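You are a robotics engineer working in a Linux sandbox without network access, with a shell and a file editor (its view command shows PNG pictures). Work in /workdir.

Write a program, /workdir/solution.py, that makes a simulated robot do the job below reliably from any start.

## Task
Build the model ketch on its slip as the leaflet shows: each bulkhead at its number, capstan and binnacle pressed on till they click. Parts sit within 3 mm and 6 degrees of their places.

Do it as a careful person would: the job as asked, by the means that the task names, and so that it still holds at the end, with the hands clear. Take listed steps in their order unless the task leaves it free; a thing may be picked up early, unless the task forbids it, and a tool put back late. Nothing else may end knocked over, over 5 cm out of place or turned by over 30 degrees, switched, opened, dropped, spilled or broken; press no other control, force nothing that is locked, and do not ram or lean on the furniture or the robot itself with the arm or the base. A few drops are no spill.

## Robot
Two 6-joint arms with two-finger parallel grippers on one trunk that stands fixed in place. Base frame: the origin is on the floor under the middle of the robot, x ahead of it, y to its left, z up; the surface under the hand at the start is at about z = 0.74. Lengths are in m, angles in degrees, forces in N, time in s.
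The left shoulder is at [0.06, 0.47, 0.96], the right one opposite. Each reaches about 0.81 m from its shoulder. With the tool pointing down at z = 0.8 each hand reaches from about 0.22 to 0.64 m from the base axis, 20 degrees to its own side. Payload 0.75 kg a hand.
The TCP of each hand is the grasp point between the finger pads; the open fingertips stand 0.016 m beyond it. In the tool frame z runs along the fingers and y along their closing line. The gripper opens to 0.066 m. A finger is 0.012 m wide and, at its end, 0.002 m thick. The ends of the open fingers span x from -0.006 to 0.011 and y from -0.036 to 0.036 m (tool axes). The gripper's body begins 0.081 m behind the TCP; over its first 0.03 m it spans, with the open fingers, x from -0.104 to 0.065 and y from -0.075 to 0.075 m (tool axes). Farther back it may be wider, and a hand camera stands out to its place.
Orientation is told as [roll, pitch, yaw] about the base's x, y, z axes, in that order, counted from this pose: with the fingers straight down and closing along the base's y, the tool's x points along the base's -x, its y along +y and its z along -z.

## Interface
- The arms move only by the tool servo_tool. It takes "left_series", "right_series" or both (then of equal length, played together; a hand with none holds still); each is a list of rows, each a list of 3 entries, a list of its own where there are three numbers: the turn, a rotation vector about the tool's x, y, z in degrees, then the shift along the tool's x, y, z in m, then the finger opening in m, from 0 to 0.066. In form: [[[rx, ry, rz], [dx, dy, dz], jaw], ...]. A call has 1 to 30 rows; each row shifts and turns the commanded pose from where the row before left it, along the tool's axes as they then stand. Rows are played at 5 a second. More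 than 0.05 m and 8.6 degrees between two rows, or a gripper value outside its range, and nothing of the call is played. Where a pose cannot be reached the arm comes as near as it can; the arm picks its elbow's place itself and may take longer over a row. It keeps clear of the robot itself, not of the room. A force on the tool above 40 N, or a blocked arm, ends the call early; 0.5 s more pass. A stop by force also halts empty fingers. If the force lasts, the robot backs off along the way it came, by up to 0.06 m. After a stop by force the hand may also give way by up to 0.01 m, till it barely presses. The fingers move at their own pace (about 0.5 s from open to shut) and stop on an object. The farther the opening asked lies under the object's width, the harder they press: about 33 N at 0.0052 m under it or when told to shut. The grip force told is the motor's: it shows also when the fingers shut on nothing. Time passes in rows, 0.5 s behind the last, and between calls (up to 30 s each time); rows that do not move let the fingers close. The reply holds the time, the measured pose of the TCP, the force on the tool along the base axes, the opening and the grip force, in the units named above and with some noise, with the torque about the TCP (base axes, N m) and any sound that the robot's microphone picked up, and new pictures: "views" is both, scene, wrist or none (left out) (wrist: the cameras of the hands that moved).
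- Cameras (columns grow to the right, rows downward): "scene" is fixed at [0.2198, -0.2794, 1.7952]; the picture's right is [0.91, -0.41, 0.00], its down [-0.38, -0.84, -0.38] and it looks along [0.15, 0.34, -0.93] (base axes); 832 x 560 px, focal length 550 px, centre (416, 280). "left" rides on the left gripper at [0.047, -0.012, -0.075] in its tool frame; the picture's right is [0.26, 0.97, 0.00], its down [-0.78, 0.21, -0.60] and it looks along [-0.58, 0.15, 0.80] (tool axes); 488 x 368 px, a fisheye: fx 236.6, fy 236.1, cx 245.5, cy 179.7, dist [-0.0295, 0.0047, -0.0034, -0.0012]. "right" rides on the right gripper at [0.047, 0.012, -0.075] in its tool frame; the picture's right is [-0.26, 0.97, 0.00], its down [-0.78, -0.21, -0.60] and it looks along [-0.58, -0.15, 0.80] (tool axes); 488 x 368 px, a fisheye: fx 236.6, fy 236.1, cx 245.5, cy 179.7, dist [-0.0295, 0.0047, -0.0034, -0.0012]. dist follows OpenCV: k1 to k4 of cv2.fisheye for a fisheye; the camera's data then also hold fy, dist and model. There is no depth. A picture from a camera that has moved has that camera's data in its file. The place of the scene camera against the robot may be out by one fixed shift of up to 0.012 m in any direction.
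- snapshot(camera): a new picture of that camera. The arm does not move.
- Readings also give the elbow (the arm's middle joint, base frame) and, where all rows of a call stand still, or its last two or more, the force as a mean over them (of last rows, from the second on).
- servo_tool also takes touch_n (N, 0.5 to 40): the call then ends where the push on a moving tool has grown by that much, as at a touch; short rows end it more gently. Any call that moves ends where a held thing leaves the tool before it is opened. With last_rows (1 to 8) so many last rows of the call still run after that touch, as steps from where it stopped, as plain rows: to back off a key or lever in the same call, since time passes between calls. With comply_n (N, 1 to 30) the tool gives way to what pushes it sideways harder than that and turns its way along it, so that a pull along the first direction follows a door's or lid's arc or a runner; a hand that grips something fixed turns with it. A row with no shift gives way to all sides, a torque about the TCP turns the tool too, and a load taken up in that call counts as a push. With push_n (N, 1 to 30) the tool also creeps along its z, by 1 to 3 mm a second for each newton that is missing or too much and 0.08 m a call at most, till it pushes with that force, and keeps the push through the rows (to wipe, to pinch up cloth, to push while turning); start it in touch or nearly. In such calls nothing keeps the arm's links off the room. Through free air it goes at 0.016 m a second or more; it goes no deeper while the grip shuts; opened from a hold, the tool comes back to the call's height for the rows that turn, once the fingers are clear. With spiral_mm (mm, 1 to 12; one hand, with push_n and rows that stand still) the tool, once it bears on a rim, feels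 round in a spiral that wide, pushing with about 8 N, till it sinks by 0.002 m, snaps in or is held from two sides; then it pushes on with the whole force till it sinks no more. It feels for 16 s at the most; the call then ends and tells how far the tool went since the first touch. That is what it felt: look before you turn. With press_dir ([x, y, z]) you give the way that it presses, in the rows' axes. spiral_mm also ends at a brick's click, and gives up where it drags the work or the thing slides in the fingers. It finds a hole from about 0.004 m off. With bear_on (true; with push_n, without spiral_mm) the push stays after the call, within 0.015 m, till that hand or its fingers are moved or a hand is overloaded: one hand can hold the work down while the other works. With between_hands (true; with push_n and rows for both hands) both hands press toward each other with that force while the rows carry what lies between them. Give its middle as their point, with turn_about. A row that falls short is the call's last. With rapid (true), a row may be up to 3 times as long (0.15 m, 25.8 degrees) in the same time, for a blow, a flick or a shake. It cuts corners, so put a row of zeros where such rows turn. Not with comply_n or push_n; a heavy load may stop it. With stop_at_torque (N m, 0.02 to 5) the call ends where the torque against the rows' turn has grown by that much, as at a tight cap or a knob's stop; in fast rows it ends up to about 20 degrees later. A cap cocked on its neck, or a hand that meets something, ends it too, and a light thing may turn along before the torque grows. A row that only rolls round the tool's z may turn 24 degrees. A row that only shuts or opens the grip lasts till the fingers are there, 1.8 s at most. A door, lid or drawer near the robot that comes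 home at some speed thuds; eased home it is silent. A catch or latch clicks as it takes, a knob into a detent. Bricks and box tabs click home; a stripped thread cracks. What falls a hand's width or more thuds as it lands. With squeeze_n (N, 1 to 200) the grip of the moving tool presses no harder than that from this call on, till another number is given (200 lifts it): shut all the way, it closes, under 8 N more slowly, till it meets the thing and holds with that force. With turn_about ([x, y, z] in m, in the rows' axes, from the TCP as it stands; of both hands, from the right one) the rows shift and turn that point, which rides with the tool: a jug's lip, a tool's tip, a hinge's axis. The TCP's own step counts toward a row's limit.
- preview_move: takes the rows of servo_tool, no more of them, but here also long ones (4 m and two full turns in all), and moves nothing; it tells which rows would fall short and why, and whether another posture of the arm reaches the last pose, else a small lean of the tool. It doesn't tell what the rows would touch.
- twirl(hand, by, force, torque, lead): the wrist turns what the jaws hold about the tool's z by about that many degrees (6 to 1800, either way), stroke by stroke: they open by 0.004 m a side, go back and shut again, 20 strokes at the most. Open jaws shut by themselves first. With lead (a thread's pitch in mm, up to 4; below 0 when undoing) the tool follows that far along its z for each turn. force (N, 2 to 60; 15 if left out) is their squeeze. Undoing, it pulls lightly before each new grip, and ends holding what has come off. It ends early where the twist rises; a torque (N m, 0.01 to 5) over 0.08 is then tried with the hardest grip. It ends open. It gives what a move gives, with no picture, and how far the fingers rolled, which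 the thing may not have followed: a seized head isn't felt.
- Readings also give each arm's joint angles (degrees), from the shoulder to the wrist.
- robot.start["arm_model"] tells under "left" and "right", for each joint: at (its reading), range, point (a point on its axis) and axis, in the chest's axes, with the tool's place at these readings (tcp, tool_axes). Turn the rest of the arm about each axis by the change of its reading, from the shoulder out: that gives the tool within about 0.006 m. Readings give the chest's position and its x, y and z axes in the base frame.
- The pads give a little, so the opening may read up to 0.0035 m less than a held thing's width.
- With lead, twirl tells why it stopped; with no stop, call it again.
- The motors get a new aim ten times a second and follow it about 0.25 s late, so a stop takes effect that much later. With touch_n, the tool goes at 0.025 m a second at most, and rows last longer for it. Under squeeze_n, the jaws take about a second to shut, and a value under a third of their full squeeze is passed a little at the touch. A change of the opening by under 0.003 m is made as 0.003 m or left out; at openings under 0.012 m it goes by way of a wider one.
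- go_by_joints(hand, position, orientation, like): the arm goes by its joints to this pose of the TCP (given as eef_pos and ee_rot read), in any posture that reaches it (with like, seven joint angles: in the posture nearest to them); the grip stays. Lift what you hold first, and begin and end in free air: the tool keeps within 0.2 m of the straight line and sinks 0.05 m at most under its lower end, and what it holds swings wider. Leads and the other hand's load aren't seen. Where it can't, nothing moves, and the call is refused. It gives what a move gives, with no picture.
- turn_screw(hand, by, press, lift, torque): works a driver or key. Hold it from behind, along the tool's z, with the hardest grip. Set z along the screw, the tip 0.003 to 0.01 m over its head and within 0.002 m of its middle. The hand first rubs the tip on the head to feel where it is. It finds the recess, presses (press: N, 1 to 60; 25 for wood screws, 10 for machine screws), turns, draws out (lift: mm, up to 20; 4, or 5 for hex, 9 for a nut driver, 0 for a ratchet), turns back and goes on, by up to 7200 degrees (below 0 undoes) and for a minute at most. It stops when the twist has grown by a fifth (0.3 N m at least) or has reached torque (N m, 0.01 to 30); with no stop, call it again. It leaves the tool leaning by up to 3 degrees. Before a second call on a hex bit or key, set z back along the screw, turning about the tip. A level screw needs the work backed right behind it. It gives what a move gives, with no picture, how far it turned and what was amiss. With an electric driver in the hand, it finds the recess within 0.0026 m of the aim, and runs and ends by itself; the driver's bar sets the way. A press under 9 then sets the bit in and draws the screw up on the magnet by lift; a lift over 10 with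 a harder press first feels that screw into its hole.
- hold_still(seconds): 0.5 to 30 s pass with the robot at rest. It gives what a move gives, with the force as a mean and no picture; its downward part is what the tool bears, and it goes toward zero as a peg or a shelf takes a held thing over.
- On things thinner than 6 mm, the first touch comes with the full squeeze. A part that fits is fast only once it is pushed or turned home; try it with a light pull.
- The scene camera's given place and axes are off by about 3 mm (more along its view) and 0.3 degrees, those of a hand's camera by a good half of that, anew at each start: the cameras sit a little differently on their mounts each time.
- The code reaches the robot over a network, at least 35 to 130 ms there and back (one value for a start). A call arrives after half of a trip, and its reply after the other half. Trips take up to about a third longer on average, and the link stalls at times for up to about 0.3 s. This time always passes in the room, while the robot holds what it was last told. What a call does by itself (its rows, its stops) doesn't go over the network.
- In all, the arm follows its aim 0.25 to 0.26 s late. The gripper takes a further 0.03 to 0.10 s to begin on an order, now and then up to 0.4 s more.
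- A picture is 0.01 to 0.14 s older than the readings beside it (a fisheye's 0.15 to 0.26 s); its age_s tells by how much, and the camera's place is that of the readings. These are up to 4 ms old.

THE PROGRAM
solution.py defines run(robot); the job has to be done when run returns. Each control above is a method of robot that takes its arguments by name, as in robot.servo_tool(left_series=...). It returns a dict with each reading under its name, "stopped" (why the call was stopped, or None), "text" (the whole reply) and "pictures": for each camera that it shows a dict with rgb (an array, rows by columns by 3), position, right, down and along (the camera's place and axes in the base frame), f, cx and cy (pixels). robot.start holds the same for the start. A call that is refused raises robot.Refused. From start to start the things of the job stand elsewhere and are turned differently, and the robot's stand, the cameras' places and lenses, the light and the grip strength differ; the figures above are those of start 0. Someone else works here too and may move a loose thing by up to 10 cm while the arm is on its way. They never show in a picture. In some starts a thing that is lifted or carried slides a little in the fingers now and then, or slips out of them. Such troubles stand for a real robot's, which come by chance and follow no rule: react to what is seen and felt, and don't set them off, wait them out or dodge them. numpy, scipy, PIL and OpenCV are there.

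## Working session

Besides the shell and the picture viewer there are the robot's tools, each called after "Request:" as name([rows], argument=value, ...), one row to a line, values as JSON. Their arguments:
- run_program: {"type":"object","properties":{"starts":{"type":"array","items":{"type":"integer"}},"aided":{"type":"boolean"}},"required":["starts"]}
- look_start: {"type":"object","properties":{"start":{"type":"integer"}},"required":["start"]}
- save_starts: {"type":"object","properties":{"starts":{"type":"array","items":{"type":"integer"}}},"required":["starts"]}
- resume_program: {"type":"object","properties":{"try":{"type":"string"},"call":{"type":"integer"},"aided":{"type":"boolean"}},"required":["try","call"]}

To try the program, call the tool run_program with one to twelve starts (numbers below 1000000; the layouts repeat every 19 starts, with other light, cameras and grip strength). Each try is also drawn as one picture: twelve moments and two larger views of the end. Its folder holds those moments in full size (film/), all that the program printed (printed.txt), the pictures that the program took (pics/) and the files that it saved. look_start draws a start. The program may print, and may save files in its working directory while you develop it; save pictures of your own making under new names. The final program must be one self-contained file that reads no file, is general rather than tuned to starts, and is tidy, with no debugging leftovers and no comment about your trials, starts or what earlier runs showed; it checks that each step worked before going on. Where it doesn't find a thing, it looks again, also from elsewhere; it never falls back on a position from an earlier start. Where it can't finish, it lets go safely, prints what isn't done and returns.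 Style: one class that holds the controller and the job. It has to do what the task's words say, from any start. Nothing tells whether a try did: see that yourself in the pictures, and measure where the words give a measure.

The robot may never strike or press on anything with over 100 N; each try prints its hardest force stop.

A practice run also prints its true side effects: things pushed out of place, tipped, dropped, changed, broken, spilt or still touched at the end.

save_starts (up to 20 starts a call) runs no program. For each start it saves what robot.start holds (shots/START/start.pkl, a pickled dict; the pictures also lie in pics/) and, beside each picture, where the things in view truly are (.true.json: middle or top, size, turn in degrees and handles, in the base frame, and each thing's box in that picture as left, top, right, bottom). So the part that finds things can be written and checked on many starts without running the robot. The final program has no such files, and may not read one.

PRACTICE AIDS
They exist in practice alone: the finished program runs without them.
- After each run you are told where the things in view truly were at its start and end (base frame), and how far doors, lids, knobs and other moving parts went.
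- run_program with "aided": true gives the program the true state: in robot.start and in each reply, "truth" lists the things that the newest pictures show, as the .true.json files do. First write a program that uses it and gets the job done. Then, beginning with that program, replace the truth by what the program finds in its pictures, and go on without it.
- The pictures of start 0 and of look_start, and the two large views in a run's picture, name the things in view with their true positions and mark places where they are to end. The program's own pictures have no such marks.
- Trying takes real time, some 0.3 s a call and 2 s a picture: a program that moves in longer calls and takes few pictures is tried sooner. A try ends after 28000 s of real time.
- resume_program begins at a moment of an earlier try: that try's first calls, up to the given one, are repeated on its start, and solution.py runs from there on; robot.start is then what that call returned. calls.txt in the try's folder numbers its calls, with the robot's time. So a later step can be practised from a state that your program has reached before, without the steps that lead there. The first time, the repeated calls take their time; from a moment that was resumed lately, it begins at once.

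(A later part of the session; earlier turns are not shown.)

```bash
cd /workdir && cat src/kit.py
```

```text
# ---------------------------------------------------------------- the kit
# Sizes in mm. Each thing's frame has its origin in the middle of its foot, z up and x toward the bow.

TABLE = 0.74
MAT = 8
STATIONS = 116 - 42.0 * np.arange(7)
HALF_BEAMS = (25, 40, 49, 53, 51, 45, 35)
RACK_PLACES = 44.0 * np.arange(-3, 4)
KEEL_TOP, DECK_TOP, HATCH_TOP = 85.7, 4.0, 16.2
BOW_PIN, STERN_PIN = 95.0, -115.0
FORE_STEP, AFT_STEP = 53.0, -73.0
SIDE_VIEW = (X, Z, -Y)
NUMBER_COLOURS = ('red', 'orange', 'yellow', 'green', 'blue', 'purple', 'white')


def pin(x, radius, foot, top):
    return lathe([(radius, foot), (radius, top - 2.7), (0.56 * radius, top)], x, 0, 12, True)


def rounded(half_x, half_y, radius):
    angle = np.radians([0, 30, 60, 90])
    corner = np.c_[half_x - radius + radius * np.cos(angle), half_y - radius + radius * np.sin(angle)]
    return np.r_[corner, corner[::-1] * (-1, 1), -corner, corner[::-1] * (1, -1)]


def slip_shape():
    top, low = KEEL_TOP, 59.8
    body = [(-157, low), (-157, 54.5), (-147, 16), (137, 16), (155.5, 50.5), (157.4, low)]
    stem = [(166.2, 101.8), (153.2, 101.8), (149.1, top)]
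    slots = [(x + side * half, z) for x in STATIONS
             for side, half, z in ((1, 4.3, top), (1, 3.07, top - 2.5), (1, 3.07, low),
                                   (-1, 3.07, low), (-1, 3.07, top - 2.5), (-1, 4.3, top))]
    ends = np.r_[152.5, STATIONS, -160.4]
    teeth = [rectangle(a + 3.4, b - 3.4, low, top) for a, b in zip(ends[1:], ends)]
    pieces = [box(-189.6, 189.6, -50.15, 50.15, 0, 16),
              prism(body[1:5] + stem + slots + [(-157, top)], -2.91, 2.91, SIDE_VIEW,
                    [body, stem + [body[-1], (149.1, low)]] + teeth)]
    for side in (-1, 1):
        pieces += [mark(rectangle(x - 12.14, x + 12.14, side * 23.77, side * 48.05), 16) for x in STATIONS]
        pieces += [box(-151, 139.7, side * 2.91, side * 4.0, 16, 29.1), box(-151, 139.7, side * 2.91, side * 18.1, 16, 17.4)]
        pieces += [box(x - 8.86, x + 8.86, side * 2.91, side * 8.8, 52, top) for x in (FORE_STEP, AFT_STEP)]
    return join(*pieces, pin(BOW_PIN, 2.5, top, 101), pin(STERN_PIN, 2.5, top, 101))


def rack_shape():
    ribs = [box(x + side * 3.45, x + side * 9.6, -35.1, 35.1, MAT, 20.4) for x in RACK_PLACES for side in (-1, 1)]
    return join(prism(rounded(159.8, 79.7, 6), 0, MAT), *ribs)


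def board_shape():
    return join(prism(rounded(164.8, 109.7, 6), 0, MAT), box(72, 148, -81, -55, MAT, 30))


def bench_room():
    """The bench's slab, the wall at its left end, and the room that the leaflet, the cloths and the next bench take up."""
    leaflet = prism([(-45, 0), (110, 280), (400, 280), (400, 0)], -240, 220, SIDE_VIEW)
    cloths = prism([(20, 0), (75, 55), (400, 55), (400, 0)], -600, 600, SIDE_VIEW)
    return join(box(-900, 900, -1200, 700, -50, 0), box(-900, 900, 592, 700, 0, 900), leaflet, cloths, box(-150, 400, -1200, -630, 0, 140))


def bulkhead_shape(beam):
    side = [(3.1, 24), (3.1, 3), (4.5, 0), (12, 0), (0.56 * beam, 11.6), (0.924 * beam, 34.7), (beam, 50)]
    wing = side[1:] + [(3.1, 50)]
    parts = [wing, [(-y, z) for y, z in wing], rectangle(-4, 4, 24, 50)]
    plate = prism(side + [(-y, z) for y, z in side[::-1]], -3.1, 3.1, (Y, Z, X), parts)
    tabs = [mark(rectangle(-12, 12, 27.7, 50), 3.1, (Y, Z, face)) for face in (X, -X)]
    return join(plate, *tabs, mark(rectangle(-3.1, 3.1, -12, 12), 50))


def deck_shape():
    side = [(149.4, 3), (137, 13.3), *zip(STATIONS, HALF_BEAMS), (-155, 29)]
    holes = [mark(circle(x, 0, r), DECK_TOP) for x, r in ((STERN_PIN, 2.8), (BOW_PIN, 3.4), (AFT_STEP, 5.3), (FORE_STEP, 5.3))]
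    pins = [pin(x, 2.8, DECK_TOP, 13.2) for x in (-49, -27)] + [pin(x, 2.3, HATCH_TOP, 23.5) for x in (7, 29)]
    return join(prism(side + [(x, -y) for x, y in side[::-1]], 0, DECK_TOP),
                box(-0.8, 37.2, -15, 15, DECK_TOP, HATCH_TOP), *holes, *pins)


def cabin_shape():
    roof = [(20.6, 22.5), (-20.6, 22.5)] + [(20.6 * y, 26.4 - 2.5 * y * y) for y in np.linspace(-1, 1, 7)]
    portholes = [mark(circle(x, 12.7, 2.9, 10), 19, (X, Z, face)) for x in (-12, 0, 12) for face in (Y, -Y)]
    return join(box(-21, 21, -19, 19, 0, 22.5), prism(roof, -22.7, 22.7, (Y, Z, X)), *portholes)


def dinghy_shape():
    angle = np.arange(24) * np.pi / 12
    along, across = np.cos(angle), np.sign(np.sin(angle)) * np.abs(np.sin(angle)) ** 1.34
    rings = [np.c_[a * along, b * across, np.full(24, z)]
             for a, b, z in ((23.4, 12.1, 0), (24, 12.55, 3), (23.6, 12.4, 7), (22.9, 10.4, 11), (21, 4.4, 15.6))]
    return join(loft(rings, True), box(-20.8, 20.8, -0.9, 0.9, 15.6, 16))


def capstan_shape():
    profile = [(11, 0), (11, 3.7), (7.6, 7), (7.2, 18), (10.9, 18.01), (10.9, 24), (5.5, 25.5), (0.5, 26)]
    return join(lathe(profile), mark(circle(0, 0, 3.4), 0, (Y, X, -Z)))


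def binnacle_shape():
    profile = [(9, 0), (9, 3), (6.7, 3.01), (6.7, 20.2), (8.9, 20.21), (8.9, 24), (7.6, 28), (5.1, 30.8), (0.5, 32.1)]
    return join(lathe(profile), mark(circle(0, 0, 2.5), 0, (Y, X, -Z)))


def mast_shape(height, collar):
    return join(lathe([(5, 0), (5, 60), (4.5, collar), (3.4, height)], count=16),
                lathe([(8.2, collar - 1.4), (8.2, collar + 1.4)], count=16), lathe([(4.4, height), (4.4, height + 2.4)], count=16))


def coat(colour, shape, count=24, key=False, outlined=False, cover=()):
    """Points of one colour, spread over those faces of a shape that no block covers. A key is a spot to search for,
    which may lie at any of its anchors; an outlined coat is not surrounded by its colour."""
    faces = [(b.corners[hull.simplices], hull.equations[:, :3]) for b in shape.blocks for hull in [ConvexHull(b.corners)]]
    corners, normals = (np.concatenate(v) for v in zip(*faces))
    area = np.linalg.norm(np.cross(corners[:, 1] - corners[:, 0], corners[:, 2] - corners[:, 0]), axis=1)
    for b in [*shape.blocks, *cover]:
        area[((corners.mean(1) + 0.1 * MM * normals) @ b.normals.T + b.offsets < 0).all(1)] = 0
    face = np.searchsorted(np.cumsum(area), (np.arange(count) + 0.5) / count * area.sum())
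    points = np.einsum('nk,nkd->nd', np.random.default_rng(0).dirichlet((1, 1, 1), count), corners[face])
    corners = corners.reshape(-1, 3)
    corners = corners[ConvexHull(corners).vertices]
    centre = (corners.min(0) + corners.max(0)) / 2
    return Record(colour=colour, points=points, normals=normals[face], corners=corners[::len(corners) // 50 + 1], key=key,
                  outlined=outlined, area=area.sum() / 2, centre=centre, anchors=centre[None], size=np.median(np.ptp(corners, axis=0)))


def make_coats():
    """The colours by which each thing is found."""
    def mat(x, y, *more):
        rim = [box(-x, x, side * (y - 9), side * y, 7, 8) for side in (-1, 1)] + [box(side * (x - 7), side * x, -y, y, 7, 8) for side in (-1, 1)]
        return [coat('mat', join(*rim), 120, True, True), *more]

    def mast(height, collar):
        shaft = coat('spar', lathe([(4.5, 0), (3.4, height)], count=8), 60, True, True)
        shaft.anchors = np.outer(np.arange(6, height, 12) * MM, Z)
        return [shaft, coat('white', lathe([(8.2, collar - 1.4), (8.2, collar + 1.4)], count=8), 16, True, True)]

    squares = [coat(colour, box(x - 11, x + 11, side * 25, side * 47, 15.9, 16), 12, colour in ('red', 'blue'))
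               for x, colour in zip(STATIONS, NUMBER_COLOURS) for side in (-1, 1)]
    coats = {'bench': [coat('bench', box(-395, -380, -596, 596, -1, 0), 120)],
             'slip': squares + [coat('brown', join(box(-188, -160, -50, 50, 15.9, 16), box(160, 188, -50, 50, 15.9, 16)), 80)],
             'rack': mat(159.8, 79.7, coat('wood', join(*[box(x - 9, x + 9, -34, 34, 20, 20.4) for x in RACK_PLACES]), 40)),
             'board': mat(164.8, 109.7, coat('wood', box(72, 148, -81, -55, 29.9, 30)), coat('mat', box(-150, 60, -75, -25, 7.9, 8), 60)),
             'deck': [coat('mahogany', box(-0.8, 37.2, -15, 15, DECK_TOP, HATCH_TOP), 40, True, True),
                      coat('wood', Record(blocks=deck_shape().blocks[:1]), 120, outlined=True)],
             'capstan': [coat('iron', capstan_shape(), 80, True, True)],
             'binnacle': [coat('brass', binnacle_shape(), 80, True, True)],
             'cabin': [coat('white', box(-22.7, 22.7, -20.4, 20.4, 25.9, 26), 80, True, True),
                       coat('mahogany', box(-21, 21, -18.8, 18.8, 0, 22.6), 40, True, True, cabin_shape().blocks[1:])],
             'dinghy': [coat('white', Record(blocks=dinghy_shape().blocks[:1]), 80, True, True)],
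             'short mast': mast(136, 106.2), 'tall mast': mast(186, 142.9)}
    for k, (colour, beam) in enumerate(zip(NUMBER_COLOURS, HALF_BEAMS)):
        legs = [box(-3.1, 3.1, side * 5, side * 0.5 * beam, 14, 26) for side in (-1, 1)]
        wings = [box(-3.1, 3.1, side * 14, side * 0.9 * beam, 36, 48) for side in (-1, 1)]
        coats[f'bulkhead {k + 1}'] = [coat(colour, box(-3.1, 3.1, -12, 12, 27.7, 50), 48, True, True), coat('wood', join(*legs, *wings), 30)]
    return coats


def pinches(point, closing, width, tilts, depths, cost=0.0, ahead=-Z):
    """Grasps as (pose, width, cost). They close along a line through a point; the fingers point ahead but for a tilt
    about that line, and their tips reach by one of the depths beyond the point."""
    grasps = []
    for tilt in tilts:
        along = turn(closing * tilt * DEG) @ ahead
        for across in (closing, -closing):
            axes = np.column_stack([np.cross(across, along), across, along])
            unseen = 0.3 * (axes[:2, 0] @ point[:2] > 0)
            grasps += [(pose((point + along * (depth - FINGERTIP / MM)) * MM, axes), width * MM,
                        cost + unseen + 0.6 * (min(abs(tilt), 90) / 60) ** 2 + 0.06 * (depths[0] - depth))
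                       for depth in depths]
    return grasps


def slip_ends():
    """The grasps of the keel's ends, which stay free under the deck."""
    grasps = pinches((161, 0, 94), Y, 6, (0, 20, 40, 60), (6,)) + pinches((-152, 0, 46), Y, 6, (-42, -50, -60), (5,))
    return np.array([tool for tool, _, _ in grasps])


def stances(shape, downs):
    """The poses in which a shape lies on a level top with one of these directions down."""
    corners = np.concatenate([b.corners for b in shape.blocks])
    tips = [Rotation.align_vectors([-Z], [down])[0].as_matrix() for down in downs]
    middle = (corners.min(0) + corners.max(0)) / 2
    return np.array([pose(np.r_[-(tip @ middle)[:2], -(corners @ tip[2]).min()], tip) for tip in tips])


def make_kit():
    """The bases and the parts, the parts in the leaflet's order."""
    tilts, steep = (0, 12, 25, 35, 45), (0, 15, 28, 40, 52, 65, 78, 90, 110, 135)
    both = tilts + tuple(-tilt for tilt in tilts[1:])

    def kind(shape, grasps=(), turns=1, host=None, x=0, z=0, entry=(0, 0), downs=(-Z,), clicks=False, twin=None, store=None,
             places=(), least=0.5, top=None):
        """A thing looks the same in so many turns about its z, and much the same when turned over by twin. A part has its
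        seat on a host; entry tells how high over the seat it is still clear of it, and how high it is already caught.
        Its store is a base with places that hold such parts. At least that share of its edges shows in a picture. Its top
        is the point on which it can be pressed."""
        turns = np.array([flat_pose(0, 0, 0, 2 * np.pi * k / turns) for k in range(turns)])
        poses, widths, costs = map(np.array, zip(*grasps or [(np.eye(4), 0, 0)]))
        return dict(shape=shape, solid=solid(shape.blocks), turns=turns, stances=stances(shape, downs), host=host,
                    grasps=Record(poses=turns[:, None] @ poses, widths=widths, costs=costs),
                    seat=pose((x * MM, 0, z * MM)), entry=entry[0] * MM, caught=entry[1] * MM, clicks=clicks,
                    twin=twin, store=store, places=np.array([pose(np.multiply(place, MM)) for place in places]), least=least,
                    top=Z * shape.a[:, 2].max() if top is None else np.array(top) * MM)

    def bulkhead(x, beam):
        grasps = [grasp for y in (18, 25) if y < beam - 6
                  for grasp in pinches((0, y, 41), X, 6, (10, 0, -15, -25, -35, -45), (8, 5), 0.02 * (y - 18))]
        grasps += pinches((0, 18, 41), X, 6, (-70, -110, -150), (6,), 0.5) + pinches((0, 8, 25), Z, 50, (0, 25, -25), (1.5, -0.5), 1, -X)
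        return kind(bulkhead_shape(beam), grasps, 2, 'slip', x, KEEL_TOP - 50, (50, 19), (X, -X, -Z), store='rack')

    def fitting(shape, head, width, x):
        height = shape.a[:, 2].max() / MM
        grasps = pinches((0, 0, head), Y, width, steep, (11, 8, 5)) + pinches((0, 0, 2), Y, width, (0, 35, 70, 95, 120), (6, 3.5), 1, Z)
        grasps += pinches((0, 0, height / 2), Z, height, (0, 25, -25), (6, 3.5), 1, -X)
        return kind(shape, grasps, 16, 'slip', x, KEEL_TOP + DECK_TOP, (12, 6), (-Z, X, -X, Z), True, pose(Z * height * MM, turn(X * np.pi)),
                    least=0.35)

    def mast(height, collar, x):
        grasps = pinches((0, 0, collar + 15), Y, 8.4, steep, (12, 4), collar / 80)
        grasps += [grasp for z in (70, collar - 24) for grasp in pinches((0, 0, z), Y, 9.6, steep[3:], (12, 3.5), (z - 70) / 50)]
        return kind(mast_shape(height, collar), grasps, 16, 'deck', x, 56 - KEEL_TOP, (34, 24), (-X,), store='board', least=0.4)

    handles = ((11, 6), (-31, 6), (FORE_STEP, 17.7), (AFT_STEP, 17.7))
    kit = {'bench': dict(kind(bench_room()), shape=mark(rectangle(-395.8, 395.8, -596.6, 596.6), 0)),
           'slip': kind(slip_shape(), [g for x, w in handles for g in pinches((x, 0, 78), Y, w, both, (12, 7), abs(x) / 60)]),
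           'rack': kind(rack_shape(), [g for x in RACK_PLACES for g in pinches((x, 0, 17), X, 19, both, (7, 4), abs(x) / 100)],
                        places=[(x, 0, MAT) for x in RACK_PLACES]),
           'board': kind(board_shape(), twin=flat_pose(0, 0, 0, np.pi), places=[(85, -68, MAT), (135, -68, MAT)])}
    kit |= {f'bulkhead {k + 1}': bulkhead(x, beam) for k, (x, beam) in enumerate(zip(STATIONS, HALF_BEAMS))}
    hatch = pinches((18, 0, 12), Y, 30, both, (6, 3)) + pinches((18, 0, 12), X, 38, both, (6, 3))
    house = [grasp for closing, roof, walls in ((X, 45.4, 42), (Y, 40.8, 38)) for grasp in
             pinches((0, 0, 24), closing, roof, tilts + (60, 80), (12, 7)) + pinches((0, 0, 8), closing, walls, (0, 30, 60, 90), (6,), 1, Z)]
    boat = [grasp for depths, cost in (((3.5, 2), 0), ((0,), 1.3), ((-3,), 3)) for closing, width, more in ((Y, 25, 0), (X, 47.5, 0.6))
            for grasp in pinches((0, 0, 6), closing, width, tilts + (60,), depths, cost + more)]
    boat += pinches((0, 0, 3), Y, 25.5, (0, 30, 60), (5,), 1, Z) + pinches((0, 0, 3), X, 47.5, (0, 30, 60), (5,), 1, Z)
    kit['deck'] = kind(deck_shape(), hatch, 1, 'slip', 0, KEEL_TOP, (16, 10), twin=flat_pose(36 * MM, 0, 0, np.pi),
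                       top=(18, 0, HATCH_TOP))
    kit['capstan'] = fitting(capstan_shape(), 20, 22, BOW_PIN)
    kit['binnacle'] = fitting(binnacle_shape(), 23, 18, STERN_PIN)
    kit['cabin'] = kind(cabin_shape(), house, 2, 'deck', -38, DECK_TOP, (10, 4.5), (-Z, X, Y, Z), twin=flat_pose(0, 0, 0, np.pi / 2))
    kit['dinghy'] = kind(dinghy_shape(), boat, 2, 'deck', 18, HATCH_TOP + 1.6, (6.5, 2.5), (-Z, Z))
    kit['short mast'] = mast(136, 106.2, AFT_STEP)
    kit['tall mast'] = mast(186, 142.9, FORE_STEP)
    coats = make_coats()
    return {name: dict(fields, coats=coats[name], keys=[coat for coat in coats[name] if coat.key]) for name, fields in kit.items()}
```

```bash
cd /workdir && cat src/move.py
```

```text
    # ------------------------------------------------------------ moving
    # The joints have friction, so each trails the motors' aim by a lead that depends on the way it last moved.

    def other(self, arm):
        return self.arms['left' if arm.name == 'right' else 'right']

    def play(self, arm, aims, rest=1, stride=0.045, **options):
        """Lead the motors' aim through these poses, then let the arm come to rest."""
        rows, jaw = [], float(np.clip(arm.jaw, 0, WIDEST))
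        for aim in aims:
            step = difference(aim, arm.aim)
            count = int(max(np.linalg.norm(step[:3]) / stride, np.linalg.norm(step[3:]) / (8 * DEG))) + 1
            for _ in range(count):
                shift, angle = (step / count).reshape(2, 3) @ arm.aim[:3, :3]
                rows.append([(angle / DEG).tolist(), shift.tolist(), jaw])
                arm.aim = nudged(arm.aim, step / count)
        rows += [[[0, 0, 0], [0, 0, 0], jaw]] * rest
        for first in range(0, len(rows), 30):
            self.read(self.robot.servo_tool(**{arm.name + '_series': rows[first:first + 30]}, **options))
            if self.reply['stopped'] or 'out of reach' in self.reply['text']:
                for halted in self.arms.values() if self.reply['stopped'] else [arm]:
                    halted.aim, halted.synced = arm_frames(halted.shoulder, halted.q).tool, False
                raise RuntimeError(f"the {arm.name} arm stopped short: {self.reply['stopped'] or 'out of reach'}")

    def sync(self, arm):
        """Rows are steps from the motors' aim, which a stop resets and a move by joints makes known."""
        if not arm.synced:
            aim = arm_frames(arm.shoulder, arm.q + joint_leads(arm.q)[0] / 2).tool
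            angles = Rotation.from_matrix(aim[:3, :3] @ FINGERS_DOWN).as_euler('xyz', degrees=True)
            with suppress(self.robot.Refused):
                self.read(self.robot.go_by_joints(hand=arm.name, position=aim[:3, 3].tolist(), orientation=angles.tolist(),
                                                  like=list(self.reply[arm.name + '_joint angles'])))
                arm.aim, arm.synced = aim, True

    def follow(self, arm, path, **options):
        """Move through true joint angles, with the leads that the joints need."""
        here, lead, aims = self.joints(arm), solve_joints(arm.shoulder, arm.aim) - arm.q, []
        for q in path:
            lead, here = np.clip(lead + 8 * (q - here), *joint_leads(q)), q
            aims.append(arm_frames(arm.shoulder, q - arm.errors.sum(0) + lead).tool)
        self.play(arm, aims, **options)

    def glide(self, arm, *goals, pace=0.012, **options):
        """Move the tool along straight lines, by pace in each row."""
        here, path = self.place(arm), []
        for goal in goals:
            step = difference(goal, here)
            count = int((np.linalg.norm(step[:3]) + 0.15 * np.linalg.norm(step[3:])) / pace) + 1
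            path += [nudged(here, step * k / count) for k in range(1, count + 1)] + [goal]
            here = goal
        self.follow(arm, solve_joints(arm.shoulder, np.array(path)), **options)

    def set_jaw(self, arm, opening, **options):
        if opening != arm.jaw:
            arm.jaw = opening
            self.play(arm, [], rest=2, **options)

    def bodies(self, arm, q=None, opening=None):
        """The hand, the arm and what the hand holds, as (solid, pose)."""
        frames = arm_frames(arm.shoulder, self.joints(arm) if q is None else q)
        held = [(arm.held.solid, frames.tool @ arm.held.local)] if arm.held else []
        links = [(HAND[3], frames.forearm), (UPPER_ARM, frames.upper)]
        return hand_bodies(frames.tool, arm.width if opening is None else opening) + links + held

    def obstacles(self, *but):
        """The room and the things that no hand holds."""
        held = [arm.held for arm in self.arms.values()]
        fixed = [STAND] + [UNSEEN] * (not self.board.known)
        return [(thing.solid, self.place(thing)) for thing in self.known(*but, *held)] + [(body, np.eye(4)) for body in fixed]

    def raised(self, arm, q, shift):
        """The posture with the tool shifted, and drawn in as far as it takes to stay within reach."""
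        tool = shifted(arm_frames(arm.shoulder, q).tool, shift)
        inward = -np.array([np.cos(q[0]), np.sin(q[0]), 0])
        postures = solve_joints(arm.shoulder, np.array([shifted(tool, inward * k * 0.02) for k in range(8)]))
        return np.clip(postures[np.argmax(joint_room(postures) > 0)], JOINT_LOW, JOINT_HIGH)

    def find_route(self, arm, end, margin=0.022, slack=0.0):
        """Postures to pass on the way to the end, with straight moves of the joints between them. Where the start or the
        end is tighter than the margin, the gap has to grow with the distance from it, beyond a slack."""
        start, obstacles = self.joints(arm), self.obstacles() + self.bodies(self.other(arm))
        opening = arm.width if arm.held else min(arm.width, arm.jaw)
        tight = [(q, clearance(self.bodies(arm, q, opening), obstacles, margin)) for q in (start, end)]
        tight = [(q, gap) for q, gap in tight if gap < margin]

        def free(q):
            need = min([margin] + [gap - 2 * MM + 0.2 * max(sweep(arm.shoulder, q, near) - slack, 0) for near, gap in tight])
            return clearance(self.bodies(arm, q, opening), obstacles, margin, need) >= need

        def ways_out(q):
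            back = -arm_frames(arm.shoulder, q).tool[:3, 2]
            shifts = [Z * 0.04, Z * 0.09, Z * 0.16, Z * 0.24, back * 0.07, back * 0.14, back * 0.1 + Z * 0.1]
            shifts += [(x, y, 0.14) for x, y in circle(0, 0, 0.05, 6)] * bool(slack)
            return [self.raised(arm, q, shift) for shift in shifts] + [np.r_[q[0], folded[1:5], q[5]] for folded in (REST, UPRIGHT)]

        @lru_cache(maxsize=None)
        def length(a, b):
            return sweep(arm.shoulder, stops[a], stops[b])

        @lru_cache(maxsize=None)
        def passable(a, b):
            shares = np.linspace(1, 0, int(length(a, b) / 0.02) + 2, endpoint=False)
            return all(free(stops[a] + share * (stops[b] - stops[a])) for k in (0, 2, 1, 3) for share in shares[k::4])

        stops = [start, *ways_out(start), *ways_out(end), end]
        last, half = len(stops) - 1, len(stops) // 2
        routes = [sorted({0, a, b, last}) for a in range(half) for b in range(half, last + 1)]
        for route in sorted(routes, key=lambda route: sum(map(length, route, route[1:])) + 0.03 * len(route)):
            if all(map(passable, route, route[1:])):
                return [stops[k] for k in route[1:]]
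        return None

    def travel(self, arm, goal, jaw=None):
        """Bring the arm to a posture, or its tool to a pose, keeping clear of everything. If a new opening is given, the
        fingers have the narrower one on the way."""
        self.sync(arm)
        end, other = goal if goal.ndim == 1 else solve_joints(arm.shoulder, goal), self.other(arm)
        jaw = arm.jaw if jaw is None else jaw
        arm.jaw = min(arm.jaw, jaw)
        route = clearance(self.bodies(arm, end), self.bodies(other), 0.03) >= 0.03 and self.find_route(arm, end)
        if not route and not self.resting(other) and goal is not REST:
            self.rest(other)
            route = self.find_route(arm, end)
        route = route or self.find_route(arm, end, 0.02, 0.07) or self.find_route(arm, end, 0.01, 0.2)
        if not route:
            raise RuntimeError(f'no free way for the {arm.name} arm')
        here, path = self.joints(arm), []
        for q in route:
            count = int(max(sweep(arm.shoulder, here, q) / 0.045, np.linalg.norm(q - here) / (7 * DEG))) + 2
            path += list(np.linspace(here, q, count + 1)[1:]) + [q]
            here = q
        self.follow(arm, path)
        self.set_jaw(arm, jaw)

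    def resting(self, arm):
        return np.abs(self.joints(arm) - REST).max() < 8 * DEG

    def rest(self, arm):
        if not self.resting(arm):
            self.travel(arm, REST)

    # ------------------------------------------------------------ fine moves
    # They come in from above and from one side, so that no joint has to turn back through its friction.

    def tool_for(self, arm, node, goal):
        """The pose of the tool that brings the node, which is the arm or rides on it, to the goal."""
        return goal if node is arm else goal @ inverse(node.local)

    def drifts(self, arm):
        """The outward direction, and how far the wrist goes that way for its descent when only the shoulder, or only
        the elbow, bends."""
        q = self.joints(arm)
        points, outward = arm_frames(arm.shoulder, q).points, np.array([np.cos(q[0]), np.sin(q[0]), 0])
        return outward, *[(points[4] - point)[2] / ((points[4] - point) @ outward) for point in points[1:3]]

    def close_in(self, arm, node, goal, height, angle=0.6 * DEG):
        """Bring the node to the given height over the goal."""
        tool = self.tool_for(arm, node, goal)
        outward, shoulder, elbow = self.drifts(arm)
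        slope = -outward * (max((shoulder + elbow) / 2, -0.3) if shoulder > 0.03 else 0.3) - 0.3 * np.cross(Z, outward)
        self.glide(arm, shifted(tool, Z * (height + 0.034) + slope * 0.027), shifted(tool, Z * (height + 0.02) + slope * 0.014))
        for _ in range(3):
            error = difference(tool, self.place(arm))[3:]
            if np.linalg.norm(error) < angle:
                break
            self.play(arm, [nudged(arm.aim, np.r_[0, 0, 0, error])])
        while self.height(node, goal) > height + 0.4 * MM:
            left = self.height(node, goal) - height
            step = min(left, 3.5 * MM if left > 7 * MM else 2.5 * MM)
            self.step_down(arm, node, shifted(goal, slope * max(left - step - 4 * MM, 0)), step)
            if self.lag(arm) > 7 * MM:
                raise RuntimeError(f'the {arm.name} hand met something on its way down')

    def height(self, node, goal):
        return self.place(node)[2, 3] - goal[2, 3]

    @staticmethod
    def lag(arm):
        """How far the arm is held back from going down; it pushes with about 1 N for each mm."""
        free = arm_frames(arm.shoulder, arm.q + np.r_[0, joint_leads(arm.q)[1][1], -0.4 * DEG, 0, 0, 0]).tool
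        return free[2, 3] - arm.aim[2, 3]

    def step_down(self, arm, node, goal, step, gain=0.8):
        """One step down that also steers the node over the goal."""
        miss = gain * (goal[:3, 3] - self.place(node)[:3, 3]) * (1, 1, 0)
        outward, _, elbow = self.drifts(arm)
        miss += outward * max(min(elbow, 0) * step - miss @ outward, 0)
        self.play(arm, [shifted(arm.aim, miss - Z * step)], rest=0, stride=5 * MM)

    def lower(self, arm, node, goal, height, push, step=3 * MM, gain=0.6):
        """Go down to a height over the goal, unless the arm is held back by push; tells whether it got there."""
        while self.height(node, goal) > height + 0.4 * MM:
            if self.lag(arm) > push:
                return False
            self.step_down(arm, node, goal, min(step, self.height(node, goal) - height + 0.4 * MM), gain)
        return True

    def reach_in(self, arm, goal, steps):
        """Go the last bit along the fingers, in short steps that each correct the one before."""
        self.glide(arm, goal @ pose(-Z * (steps + 2) * 7 * MM), goal @ pose(-Z * steps * 7 * MM), pace=0.008)
        for left in reversed(range(steps)):
            miss = difference(goal @ pose(-Z * left * 7 * MM), self.place(arm))[:3]
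            if np.linalg.norm(miss) > 0.018:
                raise RuntimeError(f'the {arm.name} fingers met something')
            self.play(arm, [shifted(arm.aim, 0.8 * miss)], stride=5 * MM)

    def press(self, arm, tool, force):
        """Add to the push straight down. Each joint is led by as much as it will give, and the tool is kept over its pose."""
        frames = arm_frames(arm.shoulder, self.joints(arm))
        motions = np.c_[np.cross(frames.axes, frames.tool[:3, 3] - frames.points), frames.axes]
        miss = difference(tool, frames.tool) * (1, 1, 0, 1, 1, 1)
        self.play(arm, [nudged(arm.aim, 0.5 * miss - force * (motions[:, 2] / STIFFNESS) @ motions)], rest=0, stride=8 * MM)

    def ease(self, arm):
        """Stop pushing down."""
        if self.lag(arm) > 3 * MM:
            self.play(arm, [shifted(arm.aim, Z * (self.lag(arm) - 2 * MM))], rest=0, stride=8 * MM)

    # ------------------------------------------------------------ choosing where to look from

    def viewpoint(self, arm, point, things, sights=(), ranges=(0.13, 0.18, 0.25), avoid=(), along=np.zeros(3)):
        """A posture from which the arm's camera sees much of the things at the point; if it can, it looks along the
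        given line and far from the earlier sights. None if there is no such posture."""
        lens, mount, other = arm.camera.lens, arm.camera.local, self.other(arm)
        azimuth, rise, reach = (v.ravel() for v in np.meshgrid(np.arange(0, 360, 20) * DEG, np.radians([18, 33, 50, 70]), ranges))
        sight = -np.c_[np.cos(azimuth) * np.cos(rise), np.sin(azimuth) * np.cos(rise), np.sin(rise)]
        ahead = unit(Z * 0.17 - mount[:3, 3])
        own = np.array([unit(np.cross(Y, ahead)), np.cross(ahead, unit(np.cross(Y, ahead))), ahead])
        level = unit(np.cross(Z, sight))
        roll = np.arange(8)[:, None, None] * np.pi / 4
        first = np.cos(roll) * level + np.sin(roll) * np.cross(sight, level)
        tools = np.tile(np.eye(4), (8, len(sight), 1, 1))
        tools[..., :3, :3] = np.stack([first, np.cross(sight, first), np.broadcast_to(sight, first.shape)], -1) @ own
        tools[..., :3, 3] = point - sight * reach[:, None] - tools[..., :3, :3] @ mount[:3, 3]
        q = solve_joints(arm.shoulder, tools)
        cost = 0.15 * np.linalg.norm(q - self.joints(arm), axis=-1) + sum(2.5 * (sight @ s) ** 2 for s in sights)
        cost -= 2 * np.minimum(np.abs(sight @ along), 0.75) + np.minimum(np.sin(rise), 0.7)
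        fresh = (sight @ np.reshape(sights, (-1, 3)).T < 0.88).all(1)
        cost = np.where((joint_room(q - arm.errors.sum(0)) > 4 * DEG) & fresh, cost, np.inf)
        obstacles = self.obstacles() + self.bodies(other) + list(avoid)
        options = []
        for k in np.argsort(cost.min(0) + np.log(reach)):
            rolls = (r for r in np.argsort(cost[:, k]) if np.isfinite(cost[r, k]))
            r = next((r for r in rolls if clearance(self.bodies(arm, q[r, k], WIDEST), obstacles, 0.03, 0.03) >= 0.03), None)
            if r is not None:
                lens.pose = tools[r, k] @ mount
                lens.screens = [(hand_screen(WIDEST, True), tools[r, k]), *self.screens(other)]
                worth = 0.0 if things else -np.log(reach[k])
                for thing in things:
                    place = self.place(thing)
                    edges = edge_points(lens, thing.shape, place, self.shapes(thing), 6)
                    near = np.exp(-(np.linalg.norm(apply(place, edges.points) - point, axis=1) / 0.08) ** 2)
                    worth += np.log(near.sum() + 1)
                options.append((cost[r, k] - worth, r, k))
                if len(options) == 20:
                    break
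        return q[min(options)[1:]] if options else None

    def sight(self, camera, point):
        return unit(point - self.place(camera)[:3, 3])

    def middle(self, thing):
        return apply(self.place(thing), thing.solid.centre)
```

```bash
cd /workdir && cat dev/harness.py 2>/dev/null | head -150; cat dev/m5.py; cat dev/use.sh; ls runs | tail -20
```

```text
import pickle, time, traceback, resource
np.set_printoptions(precision=1, suppress=True, linewidth=200)
WID={50:1,80:2,98:3,106:4,102:5,90:6,70:7}
def tkey(t):
    n=t['name']
    if n=='bulkhead': return 'bulkhead %d'%WID[round(t['size'][1]*1000)]
    return {'keel building slip':'slip','ship deck':'deck','ship cabin':'cabin','bulkhead board':'rack','ship fittings board':'board','ketch leaflet':'leaflet'}.get(n,n)
class Spy:
    def __init__(s,robot): s.r=robot; s.start=robot.start; s.Refused=robot.Refused; s.n=0; s.T={}; s.eat(robot.start); s.dev=None
    def eat(s,rep):
        for t in rep.get('truth',None) or []: s.T[tkey(t)]=t
    def __getattr__(s,name):
        f=getattr(s.r,name)
        def call(**kw):
            rep=f(**kw); s.n+=1; s.eat(rep)
            extra=[l for l in rep['text'].split('\n') if l and not l.startswith(('left_','right_','chest','time_s')) and 'joints allow' not in l and not l.startswith('stops so far')] if name!='snapshot' else []
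            if extra or rep.get('stopped'): s.dev.note('REPLY',name,rep.get('stopped'),extra)
            return rep
        return call
class Dev(KetchBuilder):
    def __init__(s,robot):
        s.f=open('log.txt','w'); s.g=open('steps.txt','w'); s.shots=[]; s.t0=time.time(); spy=Spy(robot); spy.dev=s
        if RESUME:
            s.task=None; s.robot=spy; s.troubles=RuntimeError,LookupError,ValueError,robot.Refused; spy.n,st=pickle.load(open(RESUME,'rb')); vars(s).update(st)
            for n,k in make_kit().items():
                vars(s.things[n]).update(k)
                for f in('pressed','snags','picks'): vars(s.things[n]).setdefault(f,0)
        else: super().__init__(spy)
    def note(s,*a,file=None):
        print('[%d]'%s.robot.n,*['%.2f'%x if isinstance(x,float) else x for x in a],file=file or s.f,flush=True)
        if not file: s.note(*a,file=s.g)
    def snap(s,camera):
        v=super().snap(camera); v.n=s.robot.n; v.fits={}
        v.truth=dict(s.robot.T); s.shots.append(dict(n=v.n,cam=camera.name,view=v))
        if len(s.shots)>4: x=s.shots[-5]; x['view']=Record(**{k:w for k,w in vars(x['view']).items() if k not in('smooth','screens','camera','maps','tones','free')})
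        return v
    def measure(s,view,thing,*a,**k):
        before=s.place(thing)
        fit=super().measure(view,thing,*a,**k); d=difference(fit.pose,before)
        s.note('   see',view.camera.name,thing.name,'%.2f/%d'%(fit.share,fit.count),'ok' if fit.good else 'BAD','%.1fmm %.1fdeg'%(np.linalg.norm(d[:3])/MM,np.linalg.norm(d[3:])/DEG),file=s.g)
        if hasattr(view,'fits'):
            view.fits[thing.name]=(fit.pose,fit.share,fit.count); view.poses={t.name:s.place(t) for t in s.known()}
            view.hands={n:(a.width,s.place(a),a.held and a.held.name) for n,a in s.arms.items()}; view.pose=s.place(view.camera)
        return fit
    def step_down(s,arm,node,goal,step,*a,**k):
        super().step_down(arm,node,goal,step,*a,**k); d=difference(s.place(node),goal)
        s.note('      step',d[:3]/MM,d[3:]/DEG,'lag %.1f'%(s.lag(arm)/MM),'F',s.reply[arm.name+'_wrist_force'],'w %.1f'%(arm.width/MM),file=s.g)
    def taus(s,arm):
        fr=arm_frames(arm.shoulder,arm.q); F=np.array(s.reply[arm.name+'_wrist_force']); M=np.array(s.reply[arm.name+'_wrist_torque'])
        return np.cross(fr.axes,fr.tool[:3,3]-fr.points)@F+fr.axes@M
    def play(s,arm,aims,*a,**k):
        try: super().play(arm,aims,*a,**k)
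        finally:
            if VERBOSE: s.note('        play',len(aims),'q',' '.join('%.2f'%x for x in arm.q/DEG),'lead',' '.join('%.2f'%x for x in (solve_joints(arm.shoulder,arm.aim)-arm.q)/DEG),'tau',' '.join('%.2f'%x for x in s.taus(arm)),file=s.g)
    def press(s,arm,tool,force):
        super().press(arm,tool,force); d=difference(s.place(arm),tool)
        s.note('      press',d[:3]/MM,d[3:]/DEG,'lag %.1f'%(s.lag(arm)/MM),'F',s.reply[arm.name+'_wrist_force'],'w %.1f'%(arm.width/MM),file=s.g)
    def travel(s,arm,goal,*a):
        s.note('travel',arm.name,brief(goal),file=s.g)
        try: super().travel(arm,goal,*a)
        except RuntimeError as e:
            if 'no free' in str(e): s.stuck=(arm.name,goal); s.checkpoint('stuck%d'%s.robot.n)
            raise
    def true_err(s,thing):
        t=s.robot.T.get(thing.name)
        return '' if t is None else ((s.middle(thing)-t['centre'])/MM).round(1)
    def find(s,thing,*a):
        t=time.process_time(); super().find(thing,*a); s.note('found',thing.name,brief(s.place(thing)),s.true_err(thing),'%.0fs'%(time.process_time()-t))
    def feel_in(s,arm,part,goal):
        n=s.robot.n; r=super().feel_in(arm,part,goal); d=difference(s.place(part),goal); s.note('feel',r,s.robot.n-n,d[:3]/MM,'q3 %.0f'%(arm.q[2]/DEG)); return r
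    def mount(s,part):
        if s.seated(part): return True
        s.checkpoint(part.name); ok=super().mount(part)
        m=s.misfit(part); s.note('MOUNTED' if ok else 'FAILED',part.name,m[:3]/MM,m[3:]/DEG,'sim %.0f cpu %.0f rss %d'%(s.reply['time_s'],time.process_time(),resource.getrusage(0).ru_maxrss//1024)); return ok
    def persist(s,thing,done,step,*a):
        def f(t):
            try: step(t)
            except Exception as e: s.note('TROUBLE',repr(e)); raise
        return super().persist(thing,done,f,*a)
    def survey(s):
        super().survey(); s.note('SURVEY sim %.0f'%s.reply['time_s'],[a.errors[0]/DEG for a in s.arms.values()]); s.checkpoint('survey')
    def review(s,parts):
        n=s.robot.n; super().review(parts); s.note('review',s.robot.n-n,[p.name for p in parts if not s.seated(p)]); s.checkpoint('review%d'%s.robot.n)
    def bring_home(s,base):
        s.note('home',base.name,(difference(s.place(base),base.home)*(1e3,1e3,1,1,1,1/DEG))[[0,1,5]],s.true_err(base)); super().bring_home(base)
    def checkpoint(s,tag):
        st={k:v for k,v in vars(s).items() if k not in('robot','f','g','shots','t0','troubles')}; st['reply']={k:v for k,v in s.reply.items() if k!='pictures'}
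        pickle.dump((s.robot.n,st),open('cp_%s.pkl'%tag.replace(' ',''),'wb')); s.note('== checkpoint',tag)
    def save(s):
        out=[]
        for x in s.shots:
            v=x['view']; out.append({k:getattr(v,k) for k in vars(v) if k not in('smooth','screens','camera','maps','tones','free')}|dict(cam=x['cam']))
        pickle.dump(out,open('shots.pkl','wb')); pickle.dump(s.robot.T,open('truth.pkl','wb')); s.note('calls',s.robot.n,'pictures',len(out),'sim %.0f'%s.reply['time_s'],'real %.0f'%(time.time()-s.t0),'cpu %.0f'%time.process_time(),'rss',resource.getrusage(0).ru_maxrss//1024)
    def from_truth(s):
        for a in s.arms.values(): s.rest(a)
        v=s.snap(s.scene); T=s.robot.T
        flat=((2*MM,2*MM,.3*MM),(.1*DEG,.1*DEG,1*DEG))
        fp=lambda t,z,dy=0: flat_pose(*t['centre'][:2],z,(t['yaw']+dy)*DEG)
        s.put(s.slip,None,fp(T['slip'],TABLE),*flat); s.put(s.rack,None,fp(T['bulkhead 5'],TABLE),*flat)
        s.put(s.board,None,fp(T['deck'],TABLE)@pose((.002,-.048,0)),*flat)
        for k,n in enumerate([3,6,1,5,7,2,4]): s.put(s.things['bulkhead %d'%n],s.rack,pose((RACK_PLACES[k]*MM,0,MAT*MM)),(.3*MM,1*MM,.2*MM),(.3*DEG,.5*DEG,.3*DEG))
        s.put(s.things['deck'],None,fp(T['deck'],.748)@pose((.003,0,0)),*flat)
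        for n in('short mast','tall mast','cabin','dinghy','capstan','binnacle'):
            t=T[n]; P=fp(t,t['foot_top_z'][0])
            if n=='binnacle' and t['tilt']>60: P=pose(t['centre'],turn(X*90*DEG))@pose((0,0,-.016))
            s.put(s.things[n],None,P,(1.5*MM,1.5*MM,.5*MM),(.5*DEG,.5*DEG,2*DEG))
        s.put(s.bench,None,flat_pose(*(s.place(s.board)[:2,3]+(.187,.333)),TABLE,0),(.02,.02,.3*MM),(.05*DEG,.05*DEG,1*DEG))
        for b in(s.slip,s.rack,s.board,s.bench): s.measure(v,b,.3)
def brief(x):
    if isinstance(x,Record): return getattr(x,'name','rec')
    if isinstance(x,np.ndarray): return '(%.3f %.3f %.3f y%.0f t%.0f)'%(*x[:3,3],yaw_of(x)/DEG,np.arccos(min(abs(x[2,2]),1))/DEG) if x.shape==(4,4) else 'arr'
    if isinstance(x,(tuple,list)): return '['+' '.join(map(brief,x[:4]))+']' if not(x and isinstance(x[0],list)) else 'list'
    return '%.2f'%x if isinstance(x,float) else 'fn' if callable(x) else str(x)
def traced(name,short):
    def f(s,*a,**k):
        t=time.process_time(); n=s.robot.n
        if not name.startswith('plan'): s.note(name,*map(brief,a),file=None if short else s.g)
        r=getattr(KetchBuilder,name)(s,*a,**k)
        if name.startswith('plan'): s.note(name,*map(brief,a),'->',brief(r),'%.1fs'%(time.process_time()-t),file=None if short else s.g)
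        return r
    if hasattr(KetchBuilder,name): setattr(Dev,name,f)
for n in('plan_carry','plan_pick','plan_clearing','plan_stand','plan_relay','plan_tow','drag','put_down','examine','verify','hand_over','plan_detour','press_on','plan_press','set_aside'): traced(n,True)
for n in('take','fit','look','overview','close_in','see_held','push_home','let_go','check_seat','withdraw','plan_fit','recover'): traced(n,False)
RESUME=None
VERBOSE=False
def run(robot):
    d=Dev(robot)
    try: main(d)
    except Exception: d.note(traceback.format_exc())
    d.save(); print('\n'*3000)
def main(d):
    if RESUME: d.read(d.robot.start)
    d.note('UNDONE',d.build())
cd /workdir; sh dev/mk.sh; cat dev/lib.py dev/harness.py dev/$1.py > solution.py; python3 -m pyflakes solution.py 2>/dev/null | head; python3 -c "import ast;ast.parse(open('solution.py').read())"
045_start301
045_start333
045_start367
045_start368
046_start106
046_start254
046_start301
046_start340
046_start357
046_start367
046_start368
047_start301
047_start304
047_start305
047_start312
047_start315
047_start316
047_start322
047_start340
047_start367
```

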